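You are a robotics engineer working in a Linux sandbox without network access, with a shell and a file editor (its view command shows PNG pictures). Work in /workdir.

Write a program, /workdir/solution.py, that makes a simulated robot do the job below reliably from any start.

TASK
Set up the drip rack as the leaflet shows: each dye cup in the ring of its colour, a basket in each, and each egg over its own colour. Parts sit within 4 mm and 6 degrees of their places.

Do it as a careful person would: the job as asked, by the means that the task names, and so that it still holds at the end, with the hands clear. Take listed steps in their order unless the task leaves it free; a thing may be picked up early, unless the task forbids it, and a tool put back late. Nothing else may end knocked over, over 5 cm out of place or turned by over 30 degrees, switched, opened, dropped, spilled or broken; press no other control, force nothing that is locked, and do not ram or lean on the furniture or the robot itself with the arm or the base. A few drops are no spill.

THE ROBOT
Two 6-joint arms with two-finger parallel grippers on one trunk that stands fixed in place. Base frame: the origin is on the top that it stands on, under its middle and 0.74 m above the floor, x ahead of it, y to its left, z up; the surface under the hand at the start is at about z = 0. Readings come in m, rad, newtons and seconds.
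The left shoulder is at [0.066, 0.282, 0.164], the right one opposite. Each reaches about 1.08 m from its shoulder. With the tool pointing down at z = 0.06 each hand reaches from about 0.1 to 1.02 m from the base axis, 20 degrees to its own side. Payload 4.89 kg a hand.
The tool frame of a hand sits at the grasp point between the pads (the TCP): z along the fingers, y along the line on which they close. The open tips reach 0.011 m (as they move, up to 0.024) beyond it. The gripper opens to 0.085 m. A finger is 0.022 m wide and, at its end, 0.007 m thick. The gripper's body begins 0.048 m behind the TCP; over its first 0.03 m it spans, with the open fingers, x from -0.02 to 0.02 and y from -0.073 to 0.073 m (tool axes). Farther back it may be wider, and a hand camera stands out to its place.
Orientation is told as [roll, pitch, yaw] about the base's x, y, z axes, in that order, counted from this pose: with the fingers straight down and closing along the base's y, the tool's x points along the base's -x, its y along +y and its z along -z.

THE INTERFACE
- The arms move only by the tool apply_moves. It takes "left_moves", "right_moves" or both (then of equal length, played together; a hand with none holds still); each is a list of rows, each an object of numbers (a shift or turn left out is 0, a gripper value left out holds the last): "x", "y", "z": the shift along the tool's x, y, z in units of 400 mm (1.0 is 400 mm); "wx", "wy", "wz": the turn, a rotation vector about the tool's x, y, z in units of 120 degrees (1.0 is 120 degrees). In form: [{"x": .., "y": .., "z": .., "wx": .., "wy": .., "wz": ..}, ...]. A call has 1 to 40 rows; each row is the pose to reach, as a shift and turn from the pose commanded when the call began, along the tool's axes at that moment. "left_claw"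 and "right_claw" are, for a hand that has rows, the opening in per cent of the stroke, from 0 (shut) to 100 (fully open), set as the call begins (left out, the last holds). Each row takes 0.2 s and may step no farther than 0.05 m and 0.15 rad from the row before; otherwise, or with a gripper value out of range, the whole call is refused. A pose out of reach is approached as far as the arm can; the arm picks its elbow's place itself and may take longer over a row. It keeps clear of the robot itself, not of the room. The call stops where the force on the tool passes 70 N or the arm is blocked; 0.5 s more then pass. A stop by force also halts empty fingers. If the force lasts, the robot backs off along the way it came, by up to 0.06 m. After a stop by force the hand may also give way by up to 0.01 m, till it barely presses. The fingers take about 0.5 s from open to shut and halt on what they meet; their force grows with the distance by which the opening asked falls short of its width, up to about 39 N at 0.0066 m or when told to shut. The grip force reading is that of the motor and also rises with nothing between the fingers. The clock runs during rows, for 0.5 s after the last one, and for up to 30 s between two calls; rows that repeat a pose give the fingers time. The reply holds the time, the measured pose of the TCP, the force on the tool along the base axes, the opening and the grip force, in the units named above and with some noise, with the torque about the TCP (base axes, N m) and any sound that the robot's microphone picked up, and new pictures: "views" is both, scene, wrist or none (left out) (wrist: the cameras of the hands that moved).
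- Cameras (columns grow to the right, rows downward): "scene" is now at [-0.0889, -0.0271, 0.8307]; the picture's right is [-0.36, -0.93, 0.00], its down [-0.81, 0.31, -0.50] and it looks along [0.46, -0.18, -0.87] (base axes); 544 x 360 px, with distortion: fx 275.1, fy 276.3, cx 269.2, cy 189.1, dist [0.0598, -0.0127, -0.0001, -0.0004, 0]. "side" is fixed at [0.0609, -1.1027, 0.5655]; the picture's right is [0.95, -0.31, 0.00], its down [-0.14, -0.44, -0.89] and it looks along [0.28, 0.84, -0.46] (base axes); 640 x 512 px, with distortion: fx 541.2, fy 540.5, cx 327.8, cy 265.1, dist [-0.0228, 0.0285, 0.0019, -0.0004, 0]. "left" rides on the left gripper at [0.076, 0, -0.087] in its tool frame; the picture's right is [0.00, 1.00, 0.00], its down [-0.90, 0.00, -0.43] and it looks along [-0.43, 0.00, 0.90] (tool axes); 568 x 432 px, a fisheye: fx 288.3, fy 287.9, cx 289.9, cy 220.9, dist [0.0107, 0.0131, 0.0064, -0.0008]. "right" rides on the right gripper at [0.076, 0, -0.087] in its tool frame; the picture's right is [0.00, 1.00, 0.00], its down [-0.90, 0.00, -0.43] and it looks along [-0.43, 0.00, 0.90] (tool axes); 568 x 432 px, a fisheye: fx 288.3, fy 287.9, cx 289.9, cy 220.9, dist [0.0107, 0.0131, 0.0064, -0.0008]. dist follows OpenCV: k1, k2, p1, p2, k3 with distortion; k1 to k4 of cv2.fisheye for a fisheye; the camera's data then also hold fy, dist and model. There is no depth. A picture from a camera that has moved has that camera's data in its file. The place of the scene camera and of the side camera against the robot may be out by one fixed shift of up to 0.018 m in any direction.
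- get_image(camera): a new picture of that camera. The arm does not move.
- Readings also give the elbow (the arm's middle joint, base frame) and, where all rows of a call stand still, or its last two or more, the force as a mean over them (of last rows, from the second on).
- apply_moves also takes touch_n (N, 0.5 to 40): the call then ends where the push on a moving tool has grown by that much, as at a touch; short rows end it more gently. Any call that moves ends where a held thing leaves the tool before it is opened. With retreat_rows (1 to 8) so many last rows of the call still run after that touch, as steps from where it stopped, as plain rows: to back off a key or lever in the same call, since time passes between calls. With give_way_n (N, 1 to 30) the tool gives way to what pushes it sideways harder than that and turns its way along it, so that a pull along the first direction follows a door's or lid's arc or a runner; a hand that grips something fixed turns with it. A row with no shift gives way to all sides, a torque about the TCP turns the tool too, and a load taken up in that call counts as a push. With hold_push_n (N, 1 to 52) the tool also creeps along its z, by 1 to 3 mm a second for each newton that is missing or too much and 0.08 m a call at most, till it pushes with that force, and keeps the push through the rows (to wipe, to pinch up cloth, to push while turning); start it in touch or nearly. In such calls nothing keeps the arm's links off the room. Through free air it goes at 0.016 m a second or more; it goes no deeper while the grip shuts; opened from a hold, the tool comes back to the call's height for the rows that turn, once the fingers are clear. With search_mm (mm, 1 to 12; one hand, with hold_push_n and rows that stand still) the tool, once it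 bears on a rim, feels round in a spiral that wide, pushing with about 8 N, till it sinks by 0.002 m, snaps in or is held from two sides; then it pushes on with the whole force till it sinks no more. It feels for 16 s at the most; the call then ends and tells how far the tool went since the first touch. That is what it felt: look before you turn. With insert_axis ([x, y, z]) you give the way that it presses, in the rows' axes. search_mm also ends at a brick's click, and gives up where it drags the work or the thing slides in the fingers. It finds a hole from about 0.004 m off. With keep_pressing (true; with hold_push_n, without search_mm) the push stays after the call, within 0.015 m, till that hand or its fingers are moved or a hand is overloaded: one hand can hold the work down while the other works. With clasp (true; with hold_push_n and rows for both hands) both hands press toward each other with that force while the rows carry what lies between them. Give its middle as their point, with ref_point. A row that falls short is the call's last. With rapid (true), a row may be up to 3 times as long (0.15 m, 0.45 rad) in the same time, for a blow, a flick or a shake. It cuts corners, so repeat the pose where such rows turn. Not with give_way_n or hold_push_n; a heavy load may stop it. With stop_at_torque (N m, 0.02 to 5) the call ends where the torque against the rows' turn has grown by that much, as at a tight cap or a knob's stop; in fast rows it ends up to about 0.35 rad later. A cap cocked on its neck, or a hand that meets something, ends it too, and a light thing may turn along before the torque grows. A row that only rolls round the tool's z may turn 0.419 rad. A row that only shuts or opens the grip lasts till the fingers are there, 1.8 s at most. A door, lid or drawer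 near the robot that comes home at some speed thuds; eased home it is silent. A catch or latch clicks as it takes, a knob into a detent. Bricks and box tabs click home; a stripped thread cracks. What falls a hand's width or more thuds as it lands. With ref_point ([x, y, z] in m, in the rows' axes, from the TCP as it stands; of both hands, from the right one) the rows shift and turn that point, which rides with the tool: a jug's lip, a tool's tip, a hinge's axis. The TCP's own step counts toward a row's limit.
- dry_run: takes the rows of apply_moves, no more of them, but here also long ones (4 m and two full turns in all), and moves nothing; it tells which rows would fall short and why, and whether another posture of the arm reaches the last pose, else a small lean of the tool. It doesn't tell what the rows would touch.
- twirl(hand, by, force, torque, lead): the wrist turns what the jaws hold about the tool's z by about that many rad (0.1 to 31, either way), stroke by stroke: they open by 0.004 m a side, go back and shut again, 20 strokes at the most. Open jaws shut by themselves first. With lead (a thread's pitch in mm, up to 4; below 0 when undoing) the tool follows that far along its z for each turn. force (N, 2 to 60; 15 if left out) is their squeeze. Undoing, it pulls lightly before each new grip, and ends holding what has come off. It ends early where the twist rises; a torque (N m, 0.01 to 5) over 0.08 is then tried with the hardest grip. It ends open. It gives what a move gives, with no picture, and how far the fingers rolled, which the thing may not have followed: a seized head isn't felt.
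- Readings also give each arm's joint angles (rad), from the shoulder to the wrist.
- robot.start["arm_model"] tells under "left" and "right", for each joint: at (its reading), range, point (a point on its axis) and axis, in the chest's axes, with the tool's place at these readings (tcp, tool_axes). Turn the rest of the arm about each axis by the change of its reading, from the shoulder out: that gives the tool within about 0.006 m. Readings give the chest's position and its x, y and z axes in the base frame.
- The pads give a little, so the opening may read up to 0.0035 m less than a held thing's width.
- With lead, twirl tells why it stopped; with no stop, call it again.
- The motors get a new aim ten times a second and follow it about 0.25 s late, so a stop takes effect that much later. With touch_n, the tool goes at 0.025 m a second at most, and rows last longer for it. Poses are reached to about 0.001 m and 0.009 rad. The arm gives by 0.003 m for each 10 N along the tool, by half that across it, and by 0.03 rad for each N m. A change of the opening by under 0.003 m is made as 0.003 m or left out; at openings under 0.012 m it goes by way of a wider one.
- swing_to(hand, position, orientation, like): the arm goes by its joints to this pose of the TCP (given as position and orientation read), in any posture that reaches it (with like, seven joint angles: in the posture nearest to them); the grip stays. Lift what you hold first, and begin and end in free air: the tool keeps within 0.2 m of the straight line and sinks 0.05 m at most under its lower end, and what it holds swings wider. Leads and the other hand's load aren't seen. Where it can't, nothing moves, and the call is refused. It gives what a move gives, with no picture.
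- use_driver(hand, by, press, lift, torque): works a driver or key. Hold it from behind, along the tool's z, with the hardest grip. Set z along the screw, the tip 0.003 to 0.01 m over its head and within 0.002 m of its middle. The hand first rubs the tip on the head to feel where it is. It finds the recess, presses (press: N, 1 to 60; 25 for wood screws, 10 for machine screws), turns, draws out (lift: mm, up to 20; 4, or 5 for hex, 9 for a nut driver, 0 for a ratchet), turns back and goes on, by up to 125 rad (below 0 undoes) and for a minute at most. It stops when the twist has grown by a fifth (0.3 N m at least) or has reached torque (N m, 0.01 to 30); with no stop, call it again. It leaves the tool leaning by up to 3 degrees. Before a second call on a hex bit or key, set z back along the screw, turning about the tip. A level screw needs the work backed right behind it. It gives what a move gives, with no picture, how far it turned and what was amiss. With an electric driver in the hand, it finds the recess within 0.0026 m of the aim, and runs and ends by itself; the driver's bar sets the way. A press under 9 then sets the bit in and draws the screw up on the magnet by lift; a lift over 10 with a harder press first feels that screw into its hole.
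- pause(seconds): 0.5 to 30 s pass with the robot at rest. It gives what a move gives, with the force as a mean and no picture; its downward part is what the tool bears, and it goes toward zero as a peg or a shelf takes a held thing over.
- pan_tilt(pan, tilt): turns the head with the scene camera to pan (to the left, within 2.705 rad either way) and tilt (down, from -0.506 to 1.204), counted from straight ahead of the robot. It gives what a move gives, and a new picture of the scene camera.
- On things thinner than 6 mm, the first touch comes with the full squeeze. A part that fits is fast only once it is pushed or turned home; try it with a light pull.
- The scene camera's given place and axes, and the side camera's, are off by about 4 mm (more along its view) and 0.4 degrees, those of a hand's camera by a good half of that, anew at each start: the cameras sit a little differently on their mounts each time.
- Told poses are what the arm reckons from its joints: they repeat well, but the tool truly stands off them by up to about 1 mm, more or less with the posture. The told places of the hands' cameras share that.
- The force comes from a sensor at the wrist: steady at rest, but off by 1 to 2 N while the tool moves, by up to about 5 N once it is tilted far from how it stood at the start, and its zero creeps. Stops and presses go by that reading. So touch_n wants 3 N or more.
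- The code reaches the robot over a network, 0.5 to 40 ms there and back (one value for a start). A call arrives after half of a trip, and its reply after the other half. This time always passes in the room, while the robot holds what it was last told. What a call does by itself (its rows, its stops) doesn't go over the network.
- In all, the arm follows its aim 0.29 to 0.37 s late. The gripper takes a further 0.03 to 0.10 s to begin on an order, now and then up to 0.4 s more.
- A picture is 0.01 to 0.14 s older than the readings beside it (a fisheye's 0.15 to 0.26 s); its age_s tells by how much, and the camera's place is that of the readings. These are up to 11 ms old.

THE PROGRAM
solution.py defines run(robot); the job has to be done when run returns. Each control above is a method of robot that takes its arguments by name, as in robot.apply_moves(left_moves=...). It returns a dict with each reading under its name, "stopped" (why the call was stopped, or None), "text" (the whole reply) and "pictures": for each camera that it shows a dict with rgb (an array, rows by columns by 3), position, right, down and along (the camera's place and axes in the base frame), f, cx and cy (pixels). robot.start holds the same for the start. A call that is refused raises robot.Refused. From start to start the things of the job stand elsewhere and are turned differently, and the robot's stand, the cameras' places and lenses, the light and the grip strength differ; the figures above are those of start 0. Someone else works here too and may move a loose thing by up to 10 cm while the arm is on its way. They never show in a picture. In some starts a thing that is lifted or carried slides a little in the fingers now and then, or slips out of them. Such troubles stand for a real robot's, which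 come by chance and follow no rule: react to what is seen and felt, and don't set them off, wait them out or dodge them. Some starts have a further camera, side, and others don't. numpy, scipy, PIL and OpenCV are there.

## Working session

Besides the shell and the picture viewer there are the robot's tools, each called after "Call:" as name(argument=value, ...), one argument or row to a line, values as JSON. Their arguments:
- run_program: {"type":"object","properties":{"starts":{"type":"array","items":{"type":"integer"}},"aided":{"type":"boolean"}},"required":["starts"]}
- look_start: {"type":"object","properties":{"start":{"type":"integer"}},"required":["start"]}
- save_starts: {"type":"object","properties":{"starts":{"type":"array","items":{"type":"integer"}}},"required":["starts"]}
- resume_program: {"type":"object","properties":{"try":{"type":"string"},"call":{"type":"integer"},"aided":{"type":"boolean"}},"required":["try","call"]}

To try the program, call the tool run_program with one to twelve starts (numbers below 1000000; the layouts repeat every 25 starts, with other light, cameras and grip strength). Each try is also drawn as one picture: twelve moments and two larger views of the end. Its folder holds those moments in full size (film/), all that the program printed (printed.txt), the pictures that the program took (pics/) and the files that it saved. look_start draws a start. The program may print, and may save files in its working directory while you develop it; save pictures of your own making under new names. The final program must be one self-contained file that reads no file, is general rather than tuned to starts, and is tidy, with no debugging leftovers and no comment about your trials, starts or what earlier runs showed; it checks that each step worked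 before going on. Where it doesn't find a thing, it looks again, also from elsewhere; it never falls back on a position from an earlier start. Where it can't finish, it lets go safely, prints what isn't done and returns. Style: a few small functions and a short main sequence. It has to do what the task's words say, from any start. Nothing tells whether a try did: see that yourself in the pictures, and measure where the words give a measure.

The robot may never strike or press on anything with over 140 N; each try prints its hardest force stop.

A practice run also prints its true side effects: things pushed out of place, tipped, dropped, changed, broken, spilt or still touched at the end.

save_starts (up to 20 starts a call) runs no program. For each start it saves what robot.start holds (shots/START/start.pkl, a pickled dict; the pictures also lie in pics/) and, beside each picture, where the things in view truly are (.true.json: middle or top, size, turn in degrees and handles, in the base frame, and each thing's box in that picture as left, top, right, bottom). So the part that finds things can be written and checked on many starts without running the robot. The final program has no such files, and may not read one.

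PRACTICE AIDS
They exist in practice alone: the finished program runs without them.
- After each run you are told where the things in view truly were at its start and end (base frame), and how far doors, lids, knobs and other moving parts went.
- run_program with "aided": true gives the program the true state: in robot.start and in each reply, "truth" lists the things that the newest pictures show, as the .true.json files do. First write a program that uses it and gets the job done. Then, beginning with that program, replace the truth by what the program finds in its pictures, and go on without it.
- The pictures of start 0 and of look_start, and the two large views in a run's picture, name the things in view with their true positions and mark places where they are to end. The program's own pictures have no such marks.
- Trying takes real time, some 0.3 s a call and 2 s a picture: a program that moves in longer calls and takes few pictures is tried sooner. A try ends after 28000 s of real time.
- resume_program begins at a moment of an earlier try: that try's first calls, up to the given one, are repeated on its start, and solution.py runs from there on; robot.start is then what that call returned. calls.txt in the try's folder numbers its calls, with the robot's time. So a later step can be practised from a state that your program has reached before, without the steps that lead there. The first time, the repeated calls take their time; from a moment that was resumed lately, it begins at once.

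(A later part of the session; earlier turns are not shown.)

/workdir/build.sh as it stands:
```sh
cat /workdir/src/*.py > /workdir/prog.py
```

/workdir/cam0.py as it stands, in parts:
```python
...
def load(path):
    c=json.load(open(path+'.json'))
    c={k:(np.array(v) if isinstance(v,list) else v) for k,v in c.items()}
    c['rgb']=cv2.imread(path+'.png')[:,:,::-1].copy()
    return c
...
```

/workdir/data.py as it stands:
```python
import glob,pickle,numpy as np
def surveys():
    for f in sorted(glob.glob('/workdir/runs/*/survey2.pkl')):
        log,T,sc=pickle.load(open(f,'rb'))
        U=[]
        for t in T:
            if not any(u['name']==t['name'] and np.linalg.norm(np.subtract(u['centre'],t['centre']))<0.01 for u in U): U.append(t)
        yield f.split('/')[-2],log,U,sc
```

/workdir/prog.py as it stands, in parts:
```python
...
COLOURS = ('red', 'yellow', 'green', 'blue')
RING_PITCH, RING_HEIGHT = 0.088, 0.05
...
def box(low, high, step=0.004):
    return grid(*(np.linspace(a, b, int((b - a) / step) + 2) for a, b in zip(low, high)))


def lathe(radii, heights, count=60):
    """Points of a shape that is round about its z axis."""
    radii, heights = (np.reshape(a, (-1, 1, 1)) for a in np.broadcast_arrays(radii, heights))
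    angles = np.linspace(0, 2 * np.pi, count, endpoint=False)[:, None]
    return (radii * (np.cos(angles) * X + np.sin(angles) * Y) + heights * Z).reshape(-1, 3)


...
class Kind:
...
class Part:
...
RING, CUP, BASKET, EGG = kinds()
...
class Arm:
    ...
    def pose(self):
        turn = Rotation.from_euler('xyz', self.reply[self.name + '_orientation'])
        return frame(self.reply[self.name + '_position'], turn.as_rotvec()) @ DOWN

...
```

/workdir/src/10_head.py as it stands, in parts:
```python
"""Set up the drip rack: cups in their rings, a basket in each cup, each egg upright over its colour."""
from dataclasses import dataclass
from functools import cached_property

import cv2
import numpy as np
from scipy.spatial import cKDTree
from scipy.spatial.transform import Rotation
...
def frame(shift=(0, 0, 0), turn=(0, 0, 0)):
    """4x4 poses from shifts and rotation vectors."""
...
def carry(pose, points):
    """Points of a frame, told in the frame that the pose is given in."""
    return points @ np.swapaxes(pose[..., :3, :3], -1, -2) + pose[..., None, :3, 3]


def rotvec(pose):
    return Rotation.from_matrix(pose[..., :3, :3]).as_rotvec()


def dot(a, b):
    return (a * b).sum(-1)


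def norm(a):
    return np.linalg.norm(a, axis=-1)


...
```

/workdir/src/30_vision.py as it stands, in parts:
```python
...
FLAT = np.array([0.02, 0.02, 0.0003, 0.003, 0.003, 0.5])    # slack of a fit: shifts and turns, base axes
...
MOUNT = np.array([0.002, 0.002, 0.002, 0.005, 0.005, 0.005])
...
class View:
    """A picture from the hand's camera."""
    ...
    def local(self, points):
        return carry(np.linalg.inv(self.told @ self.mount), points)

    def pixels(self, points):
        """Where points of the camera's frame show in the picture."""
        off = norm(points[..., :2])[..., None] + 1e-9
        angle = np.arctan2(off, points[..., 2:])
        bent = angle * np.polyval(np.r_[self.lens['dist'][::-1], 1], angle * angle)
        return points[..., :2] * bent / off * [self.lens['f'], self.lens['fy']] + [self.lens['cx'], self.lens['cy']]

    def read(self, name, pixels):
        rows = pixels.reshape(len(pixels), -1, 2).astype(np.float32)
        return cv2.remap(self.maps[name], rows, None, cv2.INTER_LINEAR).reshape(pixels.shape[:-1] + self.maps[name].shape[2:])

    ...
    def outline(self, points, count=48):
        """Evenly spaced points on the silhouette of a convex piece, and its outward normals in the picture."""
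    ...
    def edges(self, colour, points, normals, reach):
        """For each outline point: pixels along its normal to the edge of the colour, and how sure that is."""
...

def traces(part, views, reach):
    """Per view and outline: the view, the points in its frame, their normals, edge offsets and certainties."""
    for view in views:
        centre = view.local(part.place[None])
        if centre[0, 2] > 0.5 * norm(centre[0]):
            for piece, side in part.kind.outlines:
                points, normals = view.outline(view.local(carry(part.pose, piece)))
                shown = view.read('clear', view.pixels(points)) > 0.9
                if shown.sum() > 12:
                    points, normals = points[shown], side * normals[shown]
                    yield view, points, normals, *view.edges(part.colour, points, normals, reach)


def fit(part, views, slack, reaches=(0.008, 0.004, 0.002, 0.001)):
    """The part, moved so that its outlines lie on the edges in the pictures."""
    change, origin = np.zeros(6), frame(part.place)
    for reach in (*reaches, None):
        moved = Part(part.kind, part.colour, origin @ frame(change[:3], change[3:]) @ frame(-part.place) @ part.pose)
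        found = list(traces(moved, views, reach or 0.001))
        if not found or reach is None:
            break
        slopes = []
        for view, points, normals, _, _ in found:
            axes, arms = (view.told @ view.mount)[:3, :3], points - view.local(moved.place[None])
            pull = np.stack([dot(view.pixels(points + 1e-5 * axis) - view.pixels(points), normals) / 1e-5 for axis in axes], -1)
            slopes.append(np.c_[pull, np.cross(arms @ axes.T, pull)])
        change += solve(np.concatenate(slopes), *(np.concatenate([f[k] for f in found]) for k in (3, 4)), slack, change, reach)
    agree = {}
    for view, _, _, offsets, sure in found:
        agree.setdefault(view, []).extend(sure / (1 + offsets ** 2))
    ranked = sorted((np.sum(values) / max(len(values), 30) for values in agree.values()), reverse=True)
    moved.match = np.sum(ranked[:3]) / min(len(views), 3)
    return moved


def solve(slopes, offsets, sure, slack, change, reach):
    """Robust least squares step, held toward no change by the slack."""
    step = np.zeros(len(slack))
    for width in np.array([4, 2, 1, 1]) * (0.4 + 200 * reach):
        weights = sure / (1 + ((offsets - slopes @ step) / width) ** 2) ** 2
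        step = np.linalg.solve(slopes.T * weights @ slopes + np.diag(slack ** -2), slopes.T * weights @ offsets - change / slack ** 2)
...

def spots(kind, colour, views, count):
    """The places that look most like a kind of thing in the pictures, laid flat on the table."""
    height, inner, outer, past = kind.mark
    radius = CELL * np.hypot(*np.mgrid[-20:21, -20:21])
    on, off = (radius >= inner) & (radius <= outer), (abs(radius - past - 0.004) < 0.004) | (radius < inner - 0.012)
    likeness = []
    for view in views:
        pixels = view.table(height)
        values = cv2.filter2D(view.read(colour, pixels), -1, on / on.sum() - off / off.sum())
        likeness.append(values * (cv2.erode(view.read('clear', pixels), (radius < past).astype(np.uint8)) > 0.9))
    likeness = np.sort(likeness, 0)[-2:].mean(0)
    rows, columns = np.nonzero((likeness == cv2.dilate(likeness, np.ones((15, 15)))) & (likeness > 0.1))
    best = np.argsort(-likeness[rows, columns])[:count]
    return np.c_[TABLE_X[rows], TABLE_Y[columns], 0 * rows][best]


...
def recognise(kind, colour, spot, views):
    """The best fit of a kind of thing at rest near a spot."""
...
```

Call:
run_program(
  starts=[400,426,452,479,508,540,566,594,620,649,661,688],
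  aided=true,
)

```text
start 400: the program ran to its end; ended at 72 s after 43 calls; force stops 0; side effects: none; picture: runs/009_start400/film.png
truly, at the start (base frame, m): red dye cup middle [0.383, 0.049, 0.038], turned -63.0 degrees; drip basket middle [0.202, -0.422, 0.026], turned 161.0 degrees; red egg middle [0.179, -0.1, 0.021], turned 49.0 degrees; yellow dye cup middle [0.221, 0.135, 0.038], turned -82.0 degrees; drip basket middle [0.185, -0.534, 0.026], turned 110.0 degrees; yellow egg middle [0.39, 0.151, 0.021], turned 105.0 degrees; green dye cup middle [0.163, 0.009, 0.038], turned -145.0 degrees; drip basket middle [0.347, -0.502, 0.026], turned -87.0 degrees; green egg middle [0.41, -0.594, 0.021], turned 156.0 degrees; blue dye cup middle [0.518, 0.119, 0.038], turned -169.0 degrees; drip basket middle [0.602, -0.527, 0.026], turned 21.0 degrees; blue egg middle [0.28, 0.0, 0.021], turned 79.0 degrees; clear cover middle [0.412, 0.28, 0.054], turned -90.0 degrees; leaflet middle [0.591, -0.244, 0.133], turned -88.0 degrees; egg tray middle [0.435, 0.465, 0.021], turned -90.0 degrees; drip rack middle [0.417, -0.205, 0.025], turned -90.0 degrees
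truly, at the end (base frame, m): red dye cup middle [0.383, 0.049, 0.038], turned -63.0 degrees; drip basket middle [0.202, -0.422, 0.026], turned 161.0 degrees; red egg middle [0.179, -0.1, 0.021], turned 49.0 degrees; yellow dye cup middle [0.221, 0.135, 0.038], turned -82.0 degrees; drip basket middle [0.185, -0.534, 0.026], turned 110.0 degrees; yellow egg middle [0.39, 0.151, 0.021], turned 105.0 degrees; green dye cup middle [0.163, 0.009, 0.038], turned -145.0 degrees; drip basket middle [0.347, -0.502, 0.026], turned -87.0 degrees; green egg middle [0.41, -0.594, 0.021], turned 156.0 degrees; blue dye cup middle [0.518, 0.119, 0.038], turned -169.0 degrees; drip basket middle [0.602, -0.527, 0.026], turned 21.0 degrees; blue egg middle [0.28, 0.0, 0.021], turned 79.0 degrees; drip rack middle [0.417, -0.205, 0.025], turned -90.0 degrees; leaflet middle [0.591, -0.244, 0.133], turned -88.0 degrees; egg holder middle [0.272, -0.205, 0.007], turned -90.0 degrees

start 426: the program ran to its end; ended at 72 s after 43 calls; force stops 0; side effects: none; picture: runs/009_start426/film.png
truly, at the start (base frame, m): red dye cup middle [0.106, 0.103, 0.038], turned 24.0 degrees; drip basket middle [0.188, -0.365, 0.026], turned -96.0 degrees; red egg middle [0.241, 0.103, 0.021], turned 94.0 degrees; yellow dye cup middle [0.348, 0.184, 0.038], turned 170.0 degrees; drip basket middle [0.258, -0.469, 0.026], turned -73.0 degrees; yellow egg middle [0.373, 0.082, 0.021], turned -89.0 degrees; green dye cup middle [0.139, -0.197, 0.038], turned -2.0 degrees; drip basket middle [0.375, -0.439, 0.026], turned -76.0 degrees; green egg middle [0.033, -0.229, 0.021], turned 36.0 degrees; blue dye cup middle [0.495, 0.133, 0.038], turned -64.0 degrees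; drip basket middle [0.493, -0.459, 0.026], turned 160.0 degrees; blue egg middle [0.129, -0.073, 0.021], turned -137.0 degrees; leaflet middle [0.549, -0.161, 0.133], turned -91.0 degrees; clear cover middle [0.362, 0.33, 0.054], turned -90.0 degrees; drip rack middle [0.367, -0.155, 0.025], turned -90.0 degrees; steel post middle [0.212, 0.295, 0.066], turned -90.0 degrees
truly, at the end (base frame, m): red dye cup middle [0.106, 0.103, 0.038], turned 24.0 degrees; drip basket middle [0.188, -0.365, 0.026], turned -96.0 degrees; red egg middle [0.241, 0.103, 0.021], turned 94.0 degrees; yellow dye cup middle [0.348, 0.184, 0.038], turned 170.0 degrees; drip basket middle [0.258, -0.469, 0.026], turned -73.0 degrees; yellow egg middle [0.373, 0.082, 0.021], turned -89.0 degrees; green dye cup middle [0.139, -0.197, 0.038], turned -2.0 degrees; drip basket middle [0.375, -0.439, 0.026], turned -76.0 degrees; green egg middle [0.033, -0.229, 0.021], turned 36.0 degrees; blue dye cup middle [0.495, 0.133, 0.038], turned -64.0 degrees; drip basket middle [0.493, -0.459, 0.026], turned 160.0 degrees; blue egg middle [0.129, -0.073, 0.021], turned -137.0 degrees; drip rack middle [0.367, -0.155, 0.025], turned -90.0 degrees; leaflet middle [0.549, -0.161, 0.133], turned -91.0 degrees; egg holder middle [0.222, -0.155, 0.007], turned -90.0 degrees

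start 452: the program ran to its end; ended at 73 s after 44 calls; force stops 0; side effects: none; picture: runs/009_start452/film.png
truly, at the start (base frame, m): red dye cup middle [0.355, 0.219, 0.038], turned 108.0 degrees; drip basket middle [0.148, -0.284, 0.026], turned 11.0 degrees; red egg middle [0.3, -0.297, 0.021], turned 113.0 degrees; yellow dye cup middle [0.31, 0.116, 0.038], turned -84.0 degrees; drip basket middle [0.261, -0.419, 0.026], turned -100.0 degrees; yellow egg middle [0.145, 0.094, 0.021], turned 145.0 degrees; green dye cup middle [0.461, 0.172, 0.038], turned 34.0 degrees; drip basket middle [0.382, -0.407, 0.026], turned -82.0 degrees; green egg middle [0.169, -0.028, 0.021], turned 45.0 degrees; blue dye cup middle [0.638, 0.182, 0.038], turned -33.0 degrees; drip basket middle [0.584, -0.426, 0.026], turned -126.0 degrees; blue egg middle [0.185, -0.165, 0.021], turned -38.0 degrees; leaflet middle [0.595, -0.111, 0.133], turned -88.0 degrees; clear cover middle [0.412, 0.38, 0.054], turned -90.0 degrees; drip rack middle [0.417, -0.105, 0.025], turned -90.0 degrees; steel post middle [0.262, 0.345, 0.066], turned -90.0 degrees
truly, at the end (base frame, m): red dye cup middle [0.355, 0.219, 0.038], turned 108.0 degrees; drip basket middle [0.148, -0.284, 0.026], turned 11.0 degrees; red egg middle [0.3, -0.297, 0.021], turned 113.0 degrees; yellow dye cup middle [0.31, 0.116, 0.038], turned -84.0 degrees; drip basket middle [0.261, -0.419, 0.026], turned -100.0 degrees; yellow egg middle [0.145, 0.094, 0.021], turned 145.0 degrees; green dye cup middle [0.461, 0.172, 0.038], turned 34.0 degrees; drip basket middle [0.382, -0.407, 0.026], turned -82.0 degrees; green egg middle [0.169, -0.028, 0.021], turned 45.0 degrees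; blue dye cup middle [0.638, 0.182, 0.038], turned -33.0 degrees; drip basket middle [0.584, -0.426, 0.026], turned -126.0 degrees; blue egg middle [0.185, -0.165, 0.021], turned -38.0 degrees; drip rack middle [0.417, -0.105, 0.025], turned -90.0 degrees; leaflet middle [0.595, -0.111, 0.133], turned -88.0 degrees; egg holder middle [0.272, -0.105, 0.007], turned -90.0 degrees

start 479: the program ran to its end; ended at 71 s after 43 calls; force stops 2, the hardest at 70 N; side effects: none; picture: runs/009_start479/film.png
truly, at the start (base frame, m): red dye cup middle [0.104, 0.026, 0.038], turned 94.0 degrees; drip basket middle [0.304, -0.523, 0.026], turned 17.0 degrees; red egg middle [0.288, -0.331, 0.035], turned -88.0 degrees; yellow dye cup middle [0.325, 0.004, 0.038], turned 174.0 degrees; drip basket middle [0.14, -0.61, 0.026], turned 154.0 degrees; yellow egg middle [0.166, -0.279, 0.021], turned 100.0 degrees; green dye cup middle [0.149, -0.13, 0.038], turned 125.0 degrees; drip basket middle [0.28, -0.642, 0.026], turned -73.0 degrees; green egg middle [0.29, -0.098, 0.021], turned -153.0 degrees; blue dye cup middle [0.548, 0.077, 0.038], turned 27.0 degrees; drip basket middle [0.587, -0.611, 0.026], turned -9.0 degrees; blue egg middle [0.183, -0.377, 0.021], turned 155.0 degrees; clear cover middle [0.412, 0.18, 0.054], turned -90.0 degrees; green pen holder middle [0.34, -0.855, 0.042], turned -90.0 degrees; thumb nut middle [0.272, -0.86, 0.008], turned -90.0 degrees; purple felt pen middle [0.197, -0.854, 0.018], turned 90.0 degrees
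truly, at the end (base frame, m): red dye cup middle [0.104, 0.026, 0.038], turned 94.0 degrees; drip basket middle [0.304, -0.523, 0.026], turned 17.0 degrees; red egg middle [0.288, -0.331, 0.035], turned -88.0 degrees; yellow dye cup middle [0.325, 0.004, 0.038], turned 174.0 degrees; yellow egg middle [0.166, -0.279, 0.021], turned 100.0 degrees; green dye cup middle [0.149, -0.13, 0.038], turned 125.0 degrees; drip basket middle [0.28, -0.642, 0.026], turned -73.0 degrees; green egg middle [0.29, -0.098, 0.021], turned -153.0 degrees; blue dye cup middle [0.548, 0.077, 0.038], turned 27.0 degrees; drip basket middle [0.587, -0.611, 0.026], turned -9.0 degrees; blue egg middle [0.183, -0.377, 0.021], turned 155.0 degrees; drip rack middle [0.417, -0.305, 0.025], turned -90.0 degrees; leaflet middle [0.591, -0.262, 0.133], turned -90.0 degrees; egg holder middle [0.287, -0.297, 0.007], turned -88.0 degrees

start 508: the program ran to its end; ended at 73 s after 43 calls; force stops 0; side effects: none; picture: runs/009_start508/film.png
truly, at the start (base frame, m): red dye cup middle [0.21, -0.392, 0.038], turned 57.0 degrees; drip basket middle [0.176, -0.63, 0.026], turned -178.0 degrees; red egg middle [0.317, -0.809, 0.021], turned -9.0 degrees; yellow dye cup middle [0.6, -0.296, 0.038], turned 6.0 degrees; drip basket middle [0.133, -0.821, 0.026], turned -58.0 degrees; yellow egg middle [0.272, -0.503, 0.035], turned -90.0 degrees; green dye cup middle [0.213, -0.282, 0.038], turned 172.0 degrees; drip basket middle [0.454, -0.911, 0.026], turned 90.0 degrees; green egg middle [0.146, -0.537, 0.021], turned -62.0 degrees; blue dye cup middle [0.469, -0.308, 0.038], turned 147.0 degrees; drip basket middle [0.555, -0.918, 0.026], turned 160.0 degrees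; blue egg middle [0.324, -0.432, 0.021], turned -163.0 degrees; leaflet middle [0.591, -0.613, 0.133], turned -88.0 degrees; clear cover middle [0.412, -0.12, 0.054], turned -90.0 degrees; drip rack middle [0.417, -0.605, 0.025], turned -90.0 degrees; egg tray middle [0.435, 0.065, 0.021], turned -90.0 degrees
truly, at the end (base frame, m): red dye cup middle [0.21, -0.392, 0.038], turned 57.0 degrees; drip basket middle [0.176, -0.63, 0.026], turned -178.0 degrees; red egg middle [0.317, -0.809, 0.021], turned -9.0 degrees; yellow dye cup middle [0.6, -0.296, 0.038], turned 6.0 degrees; drip basket middle [0.133, -0.821, 0.026], turned -58.0 degrees; yellow egg middle [0.272, -0.503, 0.035], turned -90.0 degrees; green dye cup middle [0.213, -0.282, 0.038], turned 172.0 degrees; drip basket middle [0.454, -0.911, 0.026], turned 90.0 degrees; green egg middle [0.146, -0.537, 0.021], turned -62.0 degrees; blue dye cup middle [0.469, -0.308, 0.038], turned 147.0 degrees; drip basket middle [0.555, -0.918, 0.026], turned 160.0 degrees; blue egg middle [0.324, -0.432, 0.021], turned -163.0 degrees; drip rack middle [0.417, -0.605, 0.025], turned -90.0 degrees; leaflet middle [0.591, -0.613, 0.133], turned -88.0 degrees; egg holder middle [0.272, -0.605, 0.007], turned -90.0 degrees

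start 540: the program ran to its end; ended at 75 s after 44 calls; force stops 0; side effects: none; picture: runs/009_start540/film.png
truly, at the start (base frame, m): red dye cup middle [0.384, 0.236, 0.038], turned -103.0 degrees; drip basket middle [0.119, -0.224, 0.026], turned -22.0 degrees; red egg middle [0.272, -0.139, 0.035], turned -90.0 degrees; yellow dye cup middle [0.111, 0.133, 0.038], turned -99.0 degrees; drip basket middle [0.229, -0.425, 0.026], turned 122.0 degrees; yellow egg middle [0.286, 0.259, 0.021], turned -10.0 degrees; green dye cup middle [0.262, 0.123, 0.038], turned 32.0 degrees; drip basket middle [0.246, -0.308, 0.026], turned 88.0 degrees; green egg middle [0.166, 0.022, 0.021], turned -171.0 degrees; blue dye cup middle [0.556, 0.237, 0.038], turned -122.0 degrees; drip basket middle [0.451, -0.437, 0.026], turned -58.0 degrees; blue egg middle [0.162, -0.108, 0.021], turned 20.0 degrees; clear cover middle [0.412, 0.38, 0.054], turned -90.0 degrees; leaflet middle [0.603, -0.146, 0.133], turned -88.0 degrees; egg tray middle [0.435, 0.565, 0.021], turned -90.0 degrees; steel post middle [0.262, 0.345, 0.066], turned -90.0 degrees
truly, at the end (base frame, m): red dye cup middle [0.384, 0.236, 0.038], turned -103.0 degrees; drip basket middle [0.119, -0.224, 0.026], turned -22.0 degrees; red egg middle [0.272, -0.139, 0.035], turned -90.0 degrees; yellow dye cup middle [0.111, 0.133, 0.038], turned -99.0 degrees; drip basket middle [0.229, -0.425, 0.026], turned 122.0 degrees; yellow egg middle [0.286, 0.259, 0.021], turned -10.0 degrees; green dye cup middle [0.262, 0.123, 0.038], turned 32.0 degrees; drip basket middle [0.246, -0.308, 0.026], turned 88.0 degrees; green egg middle [0.166, 0.022, 0.021], turned -171.0 degrees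; blue dye cup middle [0.556, 0.237, 0.038], turned -122.0 degrees; drip basket middle [0.451, -0.437, 0.026], turned -58.0 degrees; blue egg middle [0.162, -0.108, 0.021], turned 20.0 degrees; drip rack middle [0.417, -0.105, 0.025], turned -90.0 degrees; leaflet middle [0.603, -0.146, 0.133], turned -88.0 degrees; egg holder middle [0.272, -0.105, 0.007], turned -90.0 degrees

start 566: the program ran to its end; ended at 74 s after 44 calls; force stops 0; side effects: none; picture: runs/009_start566/film.png
truly, at the start (base frame, m): red dye cup middle [0.645, 0.193, 0.038], turned -124.0 degrees; drip basket middle [0.127, -0.289, 0.026], turned -144.0 degrees; red egg middle [0.153, -0.107, 0.021], turned -149.0 degrees; yellow dye cup middle [0.107, 0.224, 0.038], turned -166.0 degrees; drip basket middle [0.259, -0.358, 0.026], turned -148.0 degrees; yellow egg middle [0.381, 0.156, 0.021], turned -168.0 degrees; green dye cup middle [0.298, 0.172, 0.038], turned -2.0 degrees; drip basket middle [0.405, -0.444, 0.026], turned -19.0 degrees; green egg middle [0.386, -0.345, 0.021], turned -38.0 degrees; blue dye cup middle [0.456, 0.241, 0.038], turned 164.0 degrees; drip basket middle [0.595, -0.439, 0.026], turned -166.0 degrees; blue egg middle [0.334, -0.02, 0.021], turned -91.0 degrees; clear cover middle [0.412, 0.38, 0.054], turned -90.0 degrees; leaflet middle [0.594, -0.118, 0.133], turned -89.0 degrees; drip rack middle [0.417, -0.105, 0.025], turned -90.0 degrees; steel post middle [0.262, 0.345, 0.066], turned -90.0 degrees
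truly, at the end (base frame, m): red dye cup middle [0.645, 0.193, 0.038], turned -124.0 degrees; drip basket middle [0.127, -0.289, 0.026], turned -144.0 degrees; red egg middle [0.153, -0.107, 0.021], turned -149.0 degrees; yellow dye cup middle [0.107, 0.224, 0.038], turned -166.0 degrees; drip basket middle [0.259, -0.358, 0.026], turned -148.0 degrees; yellow egg middle [0.381, 0.156, 0.021], turned -168.0 degrees; green dye cup middle [0.298, 0.172, 0.038], turned -2.0 degrees; drip basket middle [0.405, -0.444, 0.026], turned -19.0 degrees; green egg middle [0.386, -0.345, 0.021], turned -38.0 degrees; blue dye cup middle [0.456, 0.241, 0.038], turned 164.0 degrees; drip basket middle [0.595, -0.439, 0.026], turned -166.0 degrees; blue egg middle [0.334, -0.02, 0.021], turned -91.0 degrees; drip rack middle [0.417, -0.105, 0.025], turned -90.0 degrees; leaflet middle [0.594, -0.118, 0.133], turned -89.0 degrees; egg holder middle [0.272, -0.105, 0.007], turned -90.0 degrees

start 594: the program ran to its end; ended at 72 s after 43 calls; force stops 0; side effects: none; picture: runs/009_start594/film.png
truly, at the start (base frame, m): red dye cup middle [0.238, 0.135, 0.038], turned 40.0 degrees; drip basket middle [0.149, -0.158, 0.026], turned -99.0 degrees; red egg middle [0.163, -0.287, 0.021], turned -126.0 degrees; yellow dye cup middle [0.124, 0.244, 0.038], turned 118.0 degrees; drip basket middle [0.382, -0.41, 0.026], turned 61.0 degrees; yellow egg middle [0.428, 0.194, 0.021], turned 129.0 degrees; green dye cup middle [0.264, 0.254, 0.038], turned -55.0 degrees; drip basket middle [0.274, -0.355, 0.026], turned -2.0 degrees; green egg middle [0.169, -0.037, 0.021], turned -76.0 degrees; blue dye cup middle [0.543, 0.198, 0.038], turned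 -115.0 degrees; drip basket middle [0.522, -0.403, 0.026], turned 138.0 degrees; blue egg middle [0.304, -0.086, 0.035], turned -98.0 degrees; steel post middle [0.262, 0.345, 0.066], turned -90.0 degrees; leaflet middle [0.604, -0.105, 0.133], turned -91.0 degrees; drip rack middle [0.417, -0.105, 0.025], turned -90.0 degrees; wooden block middle [0.262, 0.345, 0.017], turned -90.0 degrees
truly, at the end (base frame, m): red dye cup middle [0.238, 0.135, 0.038], turned 40.0 degrees; drip basket middle [0.149, -0.158, 0.026], turned -99.0 degrees; red egg middle [0.163, -0.287, 0.021], turned -126.0 degrees; yellow dye cup middle [0.124, 0.244, 0.038], turned 118.0 degrees; drip basket middle [0.382, -0.41, 0.026], turned 61.0 degrees; yellow egg middle [0.428, 0.194, 0.021], turned 129.0 degrees; green dye cup middle [0.264, 0.254, 0.038], turned -55.0 degrees; drip basket middle [0.274, -0.355, 0.026], turned -2.0 degrees; green egg middle [0.169, -0.037, 0.021], turned -76.0 degrees; blue dye cup middle [0.543, 0.198, 0.038], turned -115.0 degrees; drip basket middle [0.522, -0.403, 0.026], turned 138.0 degrees; blue egg middle [0.304, -0.086, 0.035], turned -98.0 degrees; drip rack middle [0.417, -0.105, 0.025], turned -90.0 degrees; leaflet middle [0.604, -0.105, 0.133], turned -91.0 degrees; egg holder middle [0.299, -0.12, 0.007], turned -98.0 degrees

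start 620: the program ran to its end; ended at 72 s after 43 calls; force stops 0; side effects: none; picture: runs/009_start620/film.png
truly, at the start (base frame, m): red dye cup middle [0.352, -0.049, 0.038], turned -100.0 degrees; drip basket middle [0.213, -0.476, 0.026], turned -106.0 degrees; red egg middle [0.161, -0.236, 0.021], turned -107.0 degrees; yellow dye cup middle [0.256, 0.055, 0.038], turned -2.0 degrees; drip basket middle [0.116, -0.601, 0.026], turned 88.0 degrees; yellow egg middle [0.253, -0.029, 0.021], turned 23.0 degrees; green dye cup middle [0.186, -0.35, 0.038], turned 29.0 degrees; drip basket middle [0.291, -0.62, 0.026], turned 168.0 degrees; green egg middle [0.311, -0.408, 0.035], turned -93.0 degrees; blue dye cup middle [0.576, 0.068, 0.038], turned -27.0 degrees; drip basket middle [0.559, -0.557, 0.026], turned 115.0 degrees; blue egg middle [0.131, -0.044, 0.021], turned 94.0 degrees; clear cover middle [0.412, 0.18, 0.054], turned -90.0 degrees; leaflet middle [0.597, -0.247, 0.133], turned -94.0 degrees; drip rack middle [0.417, -0.305, 0.025], turned -90.0 degrees; egg tray middle [0.435, 0.365, 0.021], turned -90.0 degrees
truly, at the end (base frame, m): red dye cup middle [0.352, -0.049, 0.038], turned -100.0 degrees; drip basket middle [0.213, -0.476, 0.026], turned -106.0 degrees; red egg middle [0.161, -0.236, 0.021], turned -107.0 degrees; yellow dye cup middle [0.256, 0.055, 0.038], turned -2.0 degrees; drip basket middle [0.116, -0.601, 0.026], turned 88.0 degrees; yellow egg middle [0.253, -0.029, 0.021], turned 23.0 degrees; green dye cup middle [0.186, -0.35, 0.038], turned 29.0 degrees; drip basket middle [0.291, -0.62, 0.026], turned 168.0 degrees; green egg middle [0.311, -0.408, 0.035], turned -93.0 degrees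; blue dye cup middle [0.576, 0.068, 0.038], turned -27.0 degrees; drip basket middle [0.559, -0.557, 0.026], turned 115.0 degrees; blue egg middle [0.131, -0.044, 0.021], turned 94.0 degrees; drip rack middle [0.417, -0.305, 0.025], turned -90.0 degrees; leaflet middle [0.597, -0.247, 0.133], turned -94.0 degrees; egg holder middle [0.317, -0.306, 0.007], turned -93.0 degrees

start 649: the program ran to its end; ended at 74 s after 43 calls; force stops 0; side effects: none; picture: runs/009_start649/film.png
truly, at the start (base frame, m): red dye cup middle [0.387, 0.243, 0.038], turned -9.0 degrees; drip basket middle [0.163, -0.312, 0.026], turned -154.0 degrees; red egg middle [0.092, -0.173, 0.021], turned -160.0 degrees; yellow dye cup middle [0.277, 0.144, 0.038], turned 81.0 degrees; drip basket middle [0.209, -0.437, 0.026], turned -97.0 degrees; yellow egg middle [0.116, 0.182, 0.021], turned 29.0 degrees; green dye cup middle [0.152, 0.089, 0.038], turned 6.0 degrees; drip basket middle [0.378, -0.402, 0.026], turned -24.0 degrees; green egg middle [0.02, -0.289, 0.021], turned -82.0 degrees; blue dye cup middle [0.487, 0.163, 0.038], turned -86.0 degrees; drip basket middle [0.501, -0.405, 0.026], turned -179.0 degrees; blue egg middle [0.129, -0.028, 0.021], turned 5.0 degrees; leaflet middle [0.566, -0.105, 0.133], turned -90.0 degrees; clear cover middle [0.362, 0.38, 0.054], turned -90.0 degrees; drip rack middle [0.367, -0.105, 0.025], turned -90.0 degrees; steel post middle [0.212, 0.345, 0.066], turned -90.0 degrees
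truly, at the end (base frame, m): red dye cup middle [0.387, 0.243, 0.038], turned -9.0 degrees; drip basket middle [0.163, -0.312, 0.026], turned -154.0 degrees; red egg middle [0.092, -0.173, 0.021], turned -160.0 degrees; yellow dye cup middle [0.277, 0.144, 0.038], turned 81.0 degrees; drip basket middle [0.209, -0.437, 0.026], turned -97.0 degrees; yellow egg middle [0.116, 0.182, 0.021], turned 29.0 degrees; green dye cup middle [0.152, 0.089, 0.038], turned 6.0 degrees; drip basket middle [0.378, -0.402, 0.026], turned -24.0 degrees; green egg middle [0.02, -0.289, 0.021], turned -82.0 degrees; blue dye cup middle [0.487, 0.163, 0.038], turned -86.0 degrees; drip basket middle [0.501, -0.405, 0.026], turned -179.0 degrees; blue egg middle [0.129, -0.028, 0.021], turned 5.0 degrees; drip rack middle [0.367, -0.105, 0.025], turned -90.0 degrees; leaflet middle [0.566, -0.105, 0.133], turned -90.0 degrees; egg holder middle [0.222, -0.105, 0.007], turned -90.0 degrees

start 661: the program ran to its end; ended at 75 s after 43 calls; force stops 0; side effects: none; picture: runs/009_start661/film.png
truly, at the start (base frame, m): red dye cup middle [0.372, 0.164, 0.038], turned -64.0 degrees; drip basket middle [0.092, -0.213, 0.026], turned -86.0 degrees; red egg middle [0.318, -0.5, 0.021], turned -132.0 degrees; yellow dye cup middle [0.113, 0.211, 0.038], turned 156.0 degrees; drip basket middle [0.196, -0.339, 0.026], turned -74.0 degrees; yellow egg middle [0.189, -0.191, 0.021], turned 123.0 degrees; green dye cup middle [0.23, 0.113, 0.038], turned -135.0 degrees; drip basket middle [0.371, -0.386, 0.026], turned -31.0 degrees; green egg middle [0.133, -0.006, 0.021], turned -114.0 degrees; blue dye cup middle [0.51, 0.209, 0.038], turned -158.0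 degrees; drip basket middle [0.542, -0.407, 0.026], turned -90.0 degrees; blue egg middle [0.297, -0.283, 0.021], turned -180.0 degrees; clear cover middle [0.412, 0.38, 0.054], turned -90.0 degrees; leaflet middle [0.578, -0.094, 0.133], turned -90.0 degrees; egg tray middle [0.435, 0.565, 0.021], turned -90.0 degrees; drip rack middle [0.417, -0.105, 0.025], turned -90.0 degrees
truly, at the end (base frame, m): red dye cup middle [0.372, 0.164, 0.038], turned -64.0 degrees; drip basket middle [0.092, -0.213, 0.026], turned -86.0 degrees; red egg middle [0.318, -0.5, 0.021], turned -132.0 degrees; yellow dye cup middle [0.113, 0.211, 0.038], turned 156.0 degrees; drip basket middle [0.196, -0.339, 0.026], turned -74.0 degrees; yellow egg middle [0.189, -0.191, 0.021], turned 123.0 degrees; green dye cup middle [0.23, 0.113, 0.038], turned -135.0 degrees; drip basket middle [0.371, -0.386, 0.026], turned -31.0 degrees; green egg middle [0.133, -0.006, 0.021], turned -114.0 degrees; blue dye cup middle [0.51, 0.209, 0.038], turned -158.0 degrees; drip basket middle [0.542, -0.407, 0.026], turned -90.0 degrees; blue egg middle [0.297, -0.283, 0.021], turned -180.0 degrees; drip rack middle [0.417, -0.105, 0.025], turned -90.0 degrees; leaflet middle [0.578, -0.094, 0.133], turned -90.0 degrees; egg holder middle [0.272, -0.105, 0.007], turned -90.0 degrees

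start 688: the program ran to its end; ended at 73 s after 43 calls; force stops 0; side effects: none; picture: runs/009_start688/film.png
truly, at the start (base frame, m): red dye cup middle [0.302, -0.265, 0.038], turned -89.0 degrees; drip basket middle [0.28, -0.816, 0.026], turned -163.0 degrees; red egg middle [0.43, -0.881, 0.021], turned 73.0 degrees; yellow dye cup middle [0.189, -0.348, 0.038], turned -178.0 degrees; drip basket middle [0.158, -0.87, 0.026], turned 178.0 degrees; yellow egg middle [0.59, -0.347, 0.021], turned -144.0 degrees; green dye cup middle [0.14, -0.626, 0.038], turned -36.0 degrees; drip basket middle [0.419, -0.968, 0.026], turned 93.0 degrees; green egg middle [0.182, -0.782, 0.021], turned -78.0 degrees; blue dye cup middle [0.489, -0.337, 0.038], turned -87.0 degrees; drip basket middle [0.292, -0.947, 0.026], turned 166.0 degrees; blue egg middle [0.333, -0.355, 0.021], turned 166.0 degrees; clear cover middle [0.412, -0.12, 0.054], turned -90.0 degrees; drip rack middle [0.417, -0.605, 0.025], turned -90.0 degrees; egg tray middle [0.435, 0.065, 0.021], turned -90.0 degrees; egg holder middle [0.272, -0.605, 0.007], turned -90.0 degrees
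truly, at the end (base frame, m): red dye cup middle [0.302, -0.265, 0.038], turned -89.0 degrees; drip basket middle [0.28, -0.816, 0.026], turned -163.0 degrees; red egg middle [0.43, -0.881, 0.021], turned 73.0 degrees; yellow dye cup middle [0.189, -0.348, 0.038], turned -178.0 degrees; drip basket middle [0.158, -0.87, 0.026], turned 178.0 degrees; yellow egg middle [0.59, -0.347, 0.021], turned -144.0 degrees; green dye cup middle [0.14, -0.626, 0.038], turned -36.0 degrees; drip basket middle [0.419, -0.968, 0.026], turned 93.0 degrees; green egg middle [0.182, -0.782, 0.021], turned -78.0 degrees; blue dye cup middle [0.489, -0.337, 0.038], turned -87.0 degrees; drip basket middle [0.292, -0.947, 0.026], turned 166.0 degrees; blue egg middle [0.333, -0.355, 0.021], turned 166.0 degrees; drip rack middle [0.417, -0.605, 0.025], turned -90.0 degrees; leaflet middle [0.596, -0.655, 0.133], turned -90.0 degrees; egg holder middle [0.272, -0.605, 0.007], turned -90.0 degrees
```

```bash
cd /workdir; cat runs/009_start479/calls.txt | cut -c1-200 | head -20; cat runs/009_start479/printed.txt; cat runs/009_start*/printed.txt | sort | uniq -c; python - <<'E'
import pickle,numpy as np
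log,T,_=pickle.load(open('/workdir/runs/009_start479/survey2.pkl','rb'))
for c,p in log: print(p[:3,3].round(3),end=' ')
E
```

```text
1 1.6 s swing_to
2 3.1 s swing_to
3 4.7 s swing_to
4 6.2 s swing_to
5 7.1 s swing_to
6 10.3 s apply_moves
7 11.4 s apply_moves
8 12.9 s apply_moves
9 13.9 s apply_moves
10 16.0 s apply_moves
11 17.1 s apply_moves
12 18.6 s apply_moves
13 19.6 s apply_moves
14 21.1 s apply_moves
15 22.2 s apply_moves
16 23.8 s apply_moves
17 24.9 s apply_moves
18 26.4 s apply_moves
19 27.4 s apply_moves
20 31.1 s apply_moves
[ 0.676 -0.501  0.354] [ 0.671 -0.374  0.355] [ 0.46  -0.151  0.331] [ 0.46  -0.325  0.329] [ 0.46 -0.5   0.33] [ 0.461 -0.675  0.331] [ 0.459 -0.85   0.33 ] [ 0.329 -0.95   0.33 ] [ 0.33  -0.775  0.33 ] [ 0.33  -0.6    0.331] [ 0.33  -0.425  0.33 ] [ 0.331 -0.249  0.329] [ 0.33  -0.075  0.33 ] [0.331 0.1   0.33 ] [ 0.385 -0.364  0.198] [ 0.387 -0.246  0.201] [ 0.417 -0.305  0.2  ] [ 0.417 -0.305  0.199] 
```

View /workdir/runs/009_start479/film.png

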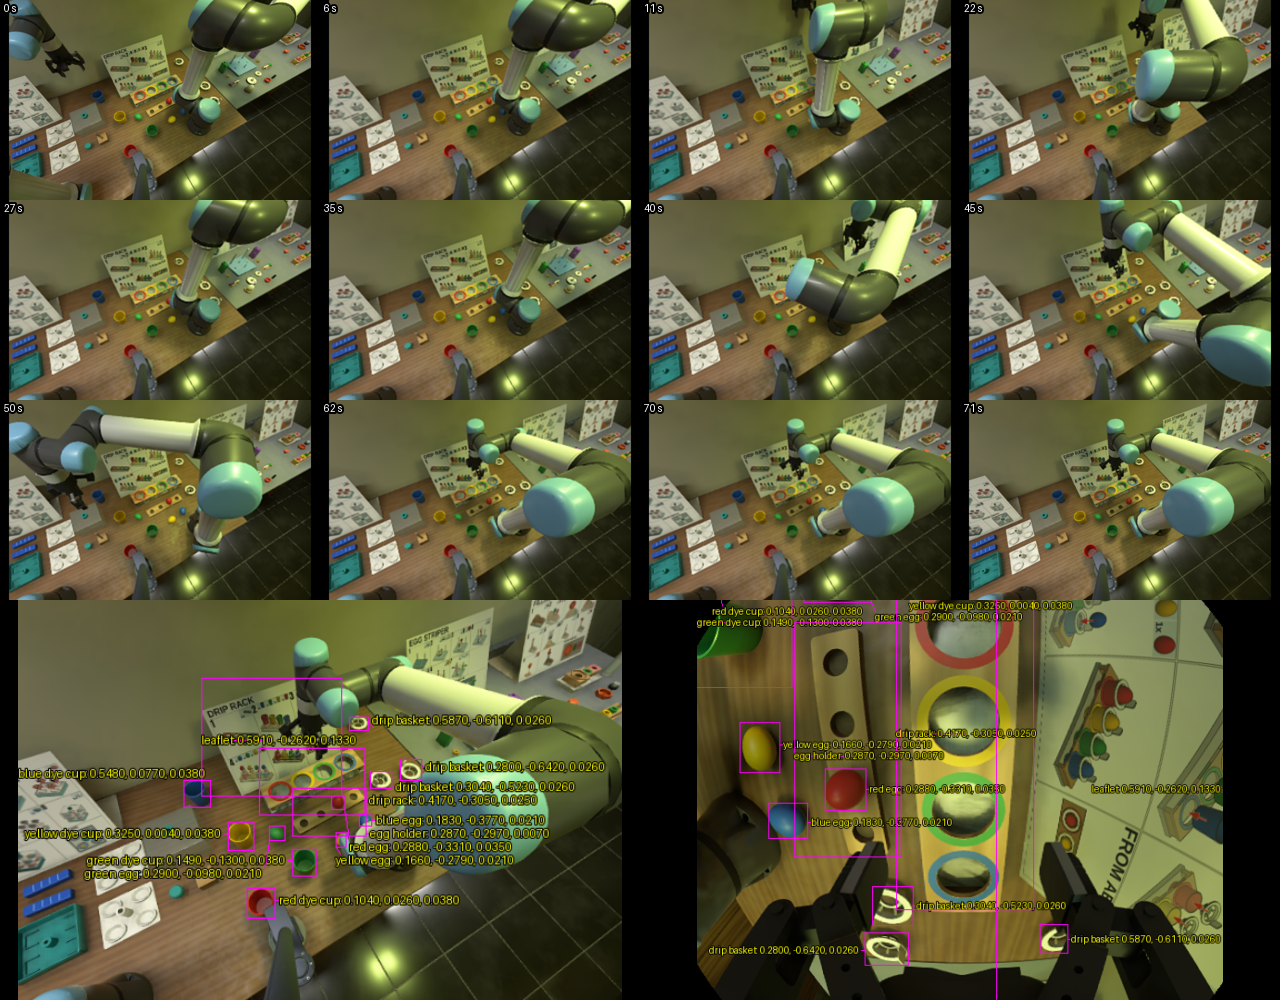

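```bash
cd /workdir
python - <<'E'
s=open('/workdir/src/30_vision.py').read()
a=s.index('def traces(');b=s.index('def spots(')
s=s[:a]+'''def traces(part, views, reach):
    """Per view and outline: the view, the points in its frame, their normals, edge offsets and certainties."""
    for view in views:
        centre = view.local(part.place[None])[0]
        if centre[2] > 0.5 * norm(centre):
            for piece, side, *colour in part.kind.outlines:
                points, normals = view.outline(view.local(carry(part.pose, piece)))
                shown = view.read('clear', view.pixels(points)) > 0.9
                if shown.sum() > 12:
                    points, normals = points[shown], side * normals[shown]
                    yield view, points, normals, *view.edges(*colour or [part.colour], points, normals, reach)


def slopes(view, points, normals, centre):
    """How far outline points move along their normals as a part, or else the camera, shifts and turns."""
    pull = np.stack([dot(view.pixels(points + 1e-5 * axis) - view.pixels(points), normals) / 1e-5 for axis in (X, Y, Z)], -1)
    to_base = (view.told @ view.mount)[:3, :3].T
    return np.c_[pull @ to_base, np.cross(points - view.local(centre[None]), pull) @ to_base, -pull, np.cross(pull, points)]


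def fit(part, views, slack, reaches=(0.008, 0.004, 0.002, 0.001)):
    """The part, moved so that its outlines lie on the edges in the pictures.

    With twelve values of slack, the last six let the camera move on its mount as well.
    """
    change, moved = np.zeros(len(slack)), replace(part)
    for reach in reaches:
        found = list(traces(moved, views, reach))
        if not found:
            break
        rates = np.concatenate([slopes(*trace[:3], moved.place) for trace in found])[:, :len(slack)]
        offsets, sure = np.concatenate([trace[3:] for trace in found], 1)
        step = np.zeros(len(slack))
        for width in np.array([4, 2, 1, 1]) * (0.4 + 200 * reach):
            weighted = rates.T * sure / (1 + ((offsets - rates @ step) / width) ** 2) ** 2
            step = np.linalg.solve(weighted @ rates + np.diag(slack ** -2), weighted @ offsets - change / slack ** 2)
        change += step
        moved.pose = frame(part.place + change[:3], change[3:6]) @ frame(-part.place) @ part.pose
        if len(slack) > 6:
            views[0].mount[:] = frame(change[6:9], change[9:])
    agree = {}
    for view, _, _, offsets, sure in traces(moved, views, 0.001):
        agree.setdefault(view, []).extend(sure / (1 + offsets ** 2))
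    ranked = sorted(np.sum(values) / max(len(values), 30) for values in agree.values())
    moved.match = np.sum(ranked[-3:]) / min(len(views), 3)
    return moved


'''+s[b:]
s+='''def find_rack(views):
    """The rack, its frame on the table with x toward the back, and the place of each ring in that frame."""
    rings = [max((recognise(RING, colour, spot, views) for spot in spots(RING, colour, views, 3)),
                 key=lambda ring: ring.match) for colour in COLOURS]
    places = np.array([ring.place for ring in rings]) - RING_HEIGHT * Z
    middle = places.mean(0)
    row = np.linalg.svd(places - middle)[2][0]
    row *= np.sign(row[1])
    slots = {colour: (round(dot(place - middle, row) / RING_PITCH - 0.5) + 0.5) * RING_PITCH * Y
             for colour, place in zip(COLOURS, places)}
    outlines = [(points + slots[colour] + RING_HEIGHT * Z, side, colour) for colour in COLOURS for points, side in RING.outlines]
    kind = Kind('rack', outlines, box((-0.05, -0.19, 0.034), (0.048, 0.19, RING_HEIGHT), 0.008), (), [])
    return fit(Part(kind, '', frame(middle, -np.arcsin(row[0]) * Z)), views, FLAT), slots


'''
open('/workdir/src/30_vision.py','w').write(s)
h=open('/workdir/src/10_head.py').read().replace('import dataclass','import dataclass, replace').replace('from functools import cached_property\n','').replace('from scipy.spatial import','from scipy import ndimage\nfrom scipy.spatial import')
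open('/workdir/src/10_head.py','w').write(h)
E
sh build.sh; cat > t1.py <<'E'
from data import *;from prog import *
import time,sys
def tr(T,kind,col):
    n={'cup':col+' dye cup','egg':col+' egg','basket':'drip basket'}.get(kind.name)
    return [t for t in T if t['name']==n]
def prep(log,T):
    mount=np.eye(4)
    V=[View(c,p,0.085,mount) for c,p in log]
    rack,slots=find_rack(V[:14]);m0=rack.match
    rack=fit(rack,V,np.r_[FLAT,MOUNT])
    for v in V: v.planes={}
    r=[t for t in T if t['name']=='drip rack'][0]
    return V,rack,'rack %.2f>%.2f err %s yaw %.2f mount %s %s'%(m0,rack.match,((rack.place-[*r['centre'][:2],0])*1e3).round(1),np.degrees(rotvec(rack.pose)[2]),(mount[:3,3]*1e3).round(1),np.degrees(rotvec(mount)).round(2))
if __name__=='__main__':
  for name,log,T,sc in surveys():
    if len(sys.argv)>1 and not any(name.endswith(a) for a in sys.argv[1:]): continue
    t0=time.time();V,rack,msg=prep(log,T)
    print(name,msg)
    for kind in (CUP,EGG,BASKET):
        out=[]
        for col in (COLOURS if kind is not BASKET else ['white']):
            S=spots(kind,col,V,8 if kind is BASKET else 2)
            for s in S:
                p=recognise(kind,col,s,V)
                tt=tr(T,kind,col)
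                t=min(tt,key=lambda t:norm(p.place[:2]-t['centre'][:2])) if tt else None
                d=norm(p.place[:2]-t['centre'][:2]) if t else 9
                if d<0.02:
                    e=''
                    if kind in(EGG,BASKET):
                        ax=p.pose[:3,2 if kind is EGG else 0];yaw=[v for k,v in t.items() if 'yaw' in k or 'turn' in k][0]
                        e='/%d°'%((np.degrees(np.arctan2(ax[1],ax[0]))-yaw-(90 if kind is BASKET else 0)+180)%360-180) if abs(ax[2])<.7 else '/up%+d'%round(ax[2])
                    out.append('%s%.2f:%.1f%s'%(col[0].upper(),p.match,d*1e3,e))
                elif p.match>0.3: out.append('(%.2f)'%p.match)
        print('  ',kind.name,' '.join(out))
    print('  %.1fs'%(time.time()-t0))
E
python t1.py 400 508 649 620
```

```text
009_start400 rack 0.70>0.93 err [-0.7  0.9 -1.5] yaw -0.02 mount [1.3 1.4 6.2] [-0.11 -0.17  0.08]
   cup R0.82:1.3 Y0.87:0.5 G0.64:1.0 B0.69:1.5
   egg R0.94:1.0/1° (0.38) Y0.75:1.8/-4° Y0.75:1.8/-3° G0.80:1.3/-2° G0.80:1.4/-2° B0.93:1.1/0° B0.93:1.1/0°
   basket W0.77:1.6/61° W0.76:1.4/117° W0.73:0.6/173° W0.77:1.3/122°
  11.3s
009_start508 rack 0.81>0.94 err [ 0.8 -1.  -0.6] yaw -0.02 mount [-1.5  0.7  2.9] [-0.02  0.11  0.2 ]
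   cup R0.90:1.0 Y0.84:1.3 G0.49:1.3 B0.69:0.5 B0.51:3.1
   egg R0.96:1.4/0° R0.96:1.4/0° Y0.88:1.3/up+1 (0.41) G0.86:2.3/1° G0.86:2.3/1° B0.93:0.9/0° B0.93:0.9/0°
   basket W0.75:1.8/-120° W0.74:1.4/-62° W0.76:1.2/116° W0.73:1.8/-61° (0.33)
  10.4s
009_start620 rack 0.76>0.92 err [-1.5 -0.   0.6] yaw 0.05 mount [ 1.1 -0.3  0.7] [-0.11  0.18 -0.23]
   cup R0.75:1.8 Y0.82:1.7 G0.69:2.5 B0.60:1.4
   egg R0.95:1.8/0° R0.95:1.8/0° Y0.83:1.5/1° Y0.83:1.6/0° G0.93:0.8/up+1 G0.93:0.8/up+1 B0.78:1.9/0° B0.78:1.9/0°
   basket W0.80:1.4/-57° W0.72:1.1/54° W0.76:1.6/171° W0.79:0.7/116°
  11.3s
009_start649 rack 0.82>0.92 err [ 0.8 -0.8  1.2] yaw 0.04 mount [ 0.7 -1.8 -0.8] [-0.14 -0.01 -0.24]
   cup R0.75:1.2 Y0.82:0.4 G0.67:1.0 B0.60:1.3 B0.59:5.0
   egg R0.92:1.4/0° (0.38) (0.45) Y0.81:1.5/-1° G0.86:1.6/0° (0.44) B0.81:0.8/0° B0.81:0.8/0°
   basket W0.77:1.8/65° W0.78:1.9/-117° W0.76:1.8/-63° W0.75:1.6/123°
  11.3s
```

```bash
cd /workdir; sed -i 's/^FLAT = .*/FLAT = np.array([0.02, 0.02, 1e-5, 1e-4, 1e-4, 0.5])    # slack of a fit: shifts and turns, base axes/' src/30_vision.py; sh build.sh; cat > t2.py <<'E'
from t1 import *
import prog
from scipy.optimize import minimize
D=[]
for name,log,T,sc in surveys():
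    if not any(name.endswith(a) for a in ('400','508','649','620','540')): continue
    V,rack,msg=prep(log,T);print(name,msg)
    for v in V:
        for k in ('u','v','light'): v.maps.pop(k)
    P=[]
    for t in T:
        n=t['name'].split()
        if n[-1] in('cup','egg') and n[0] in COLOURS:
            p=recognise(CUP if n[-1]=='cup' else EGG,n[0],np.r_[t['centre'][:2],0],V)
            near=sorted(V,key=lambda v:norm(v.local(p.place[None])[0]))[:7]
            P.append((p,near))
    D+=P
def cup(x): return lathe([x[0]*1e-3,x[1]*1e-3,x[2]*1e-3],[-0.0375,0.0375-0.003+x[3]*1e-3,0.0375+x[3]*1e-3])
def egg(x):
    a=np.cos(np.linspace(0,np.pi,31));return lathe(x[0]*1e-3*np.sqrt(1-a*a)*(1-x[2]*0.01*a),x[1]*1e-3*a)
for K,f,x0 in((CUP,cup,[28,34,34,0]),(EGG,egg,[21.5,27.7,8])):
    def cost(x):
        K.outlines=[(f(x),1)];return np.mean([fit(p,V,FLAT,(0.002,0.001)).match for p,V in D if p.kind is K])
    x=np.array(x0,float);best=cost(x);print(K.name,best)
    for step in (1,0.5,0.25):
        for rep in range(2):
            for i in range(len(x)):
                for s in(step,-step):
                    y=x.copy();y[i]+=s*(2 if K is EGG and i==2 else 1);c=cost(y)
                    if c>best: x,best=y,c;break
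    print(K.name,x,best)
E
time python t2.py
```

```text
009_start400 rack 0.68>0.93 err [-0.7  0.9 -0. ] yaw -0.01 mount [1.3 2.  4.8] [-0.11 -0.17  0.08]
009_start508 rack 0.79>0.94 err [ 0.7 -1.  -0. ] yaw -0.02 mount [-1.5  1.   2.3] [-0.02  0.11  0.2 ]
009_start540 rack 0.77>0.94 err [-1.2 -0.1 -0. ] yaw -0.01 mount [-0.7  0.6  0.4] [-0.07 -0.02 -0.04]
009_start620 rack 0.77>0.92 err [-1.4 -0.   0. ] yaw 0.04 mount [ 1.1 -0.6  1.2] [-0.11  0.18 -0.23]
009_start649 rack 0.80>0.93 err [ 0.8 -0.8  0. ] yaw 0.03 mount [ 0.7 -2.3  0.3] [-0.14 -0.02 -0.24]
cup 0.6908483604626405
cup [27.  33.  34.   0.5] 0.7335289703715926
egg 0.8548643478881488
egg [21.  27.7  9. ] 0.8869399876676489
real	0m47.881s
user	0m47.169s
sys	0m1.246s
```

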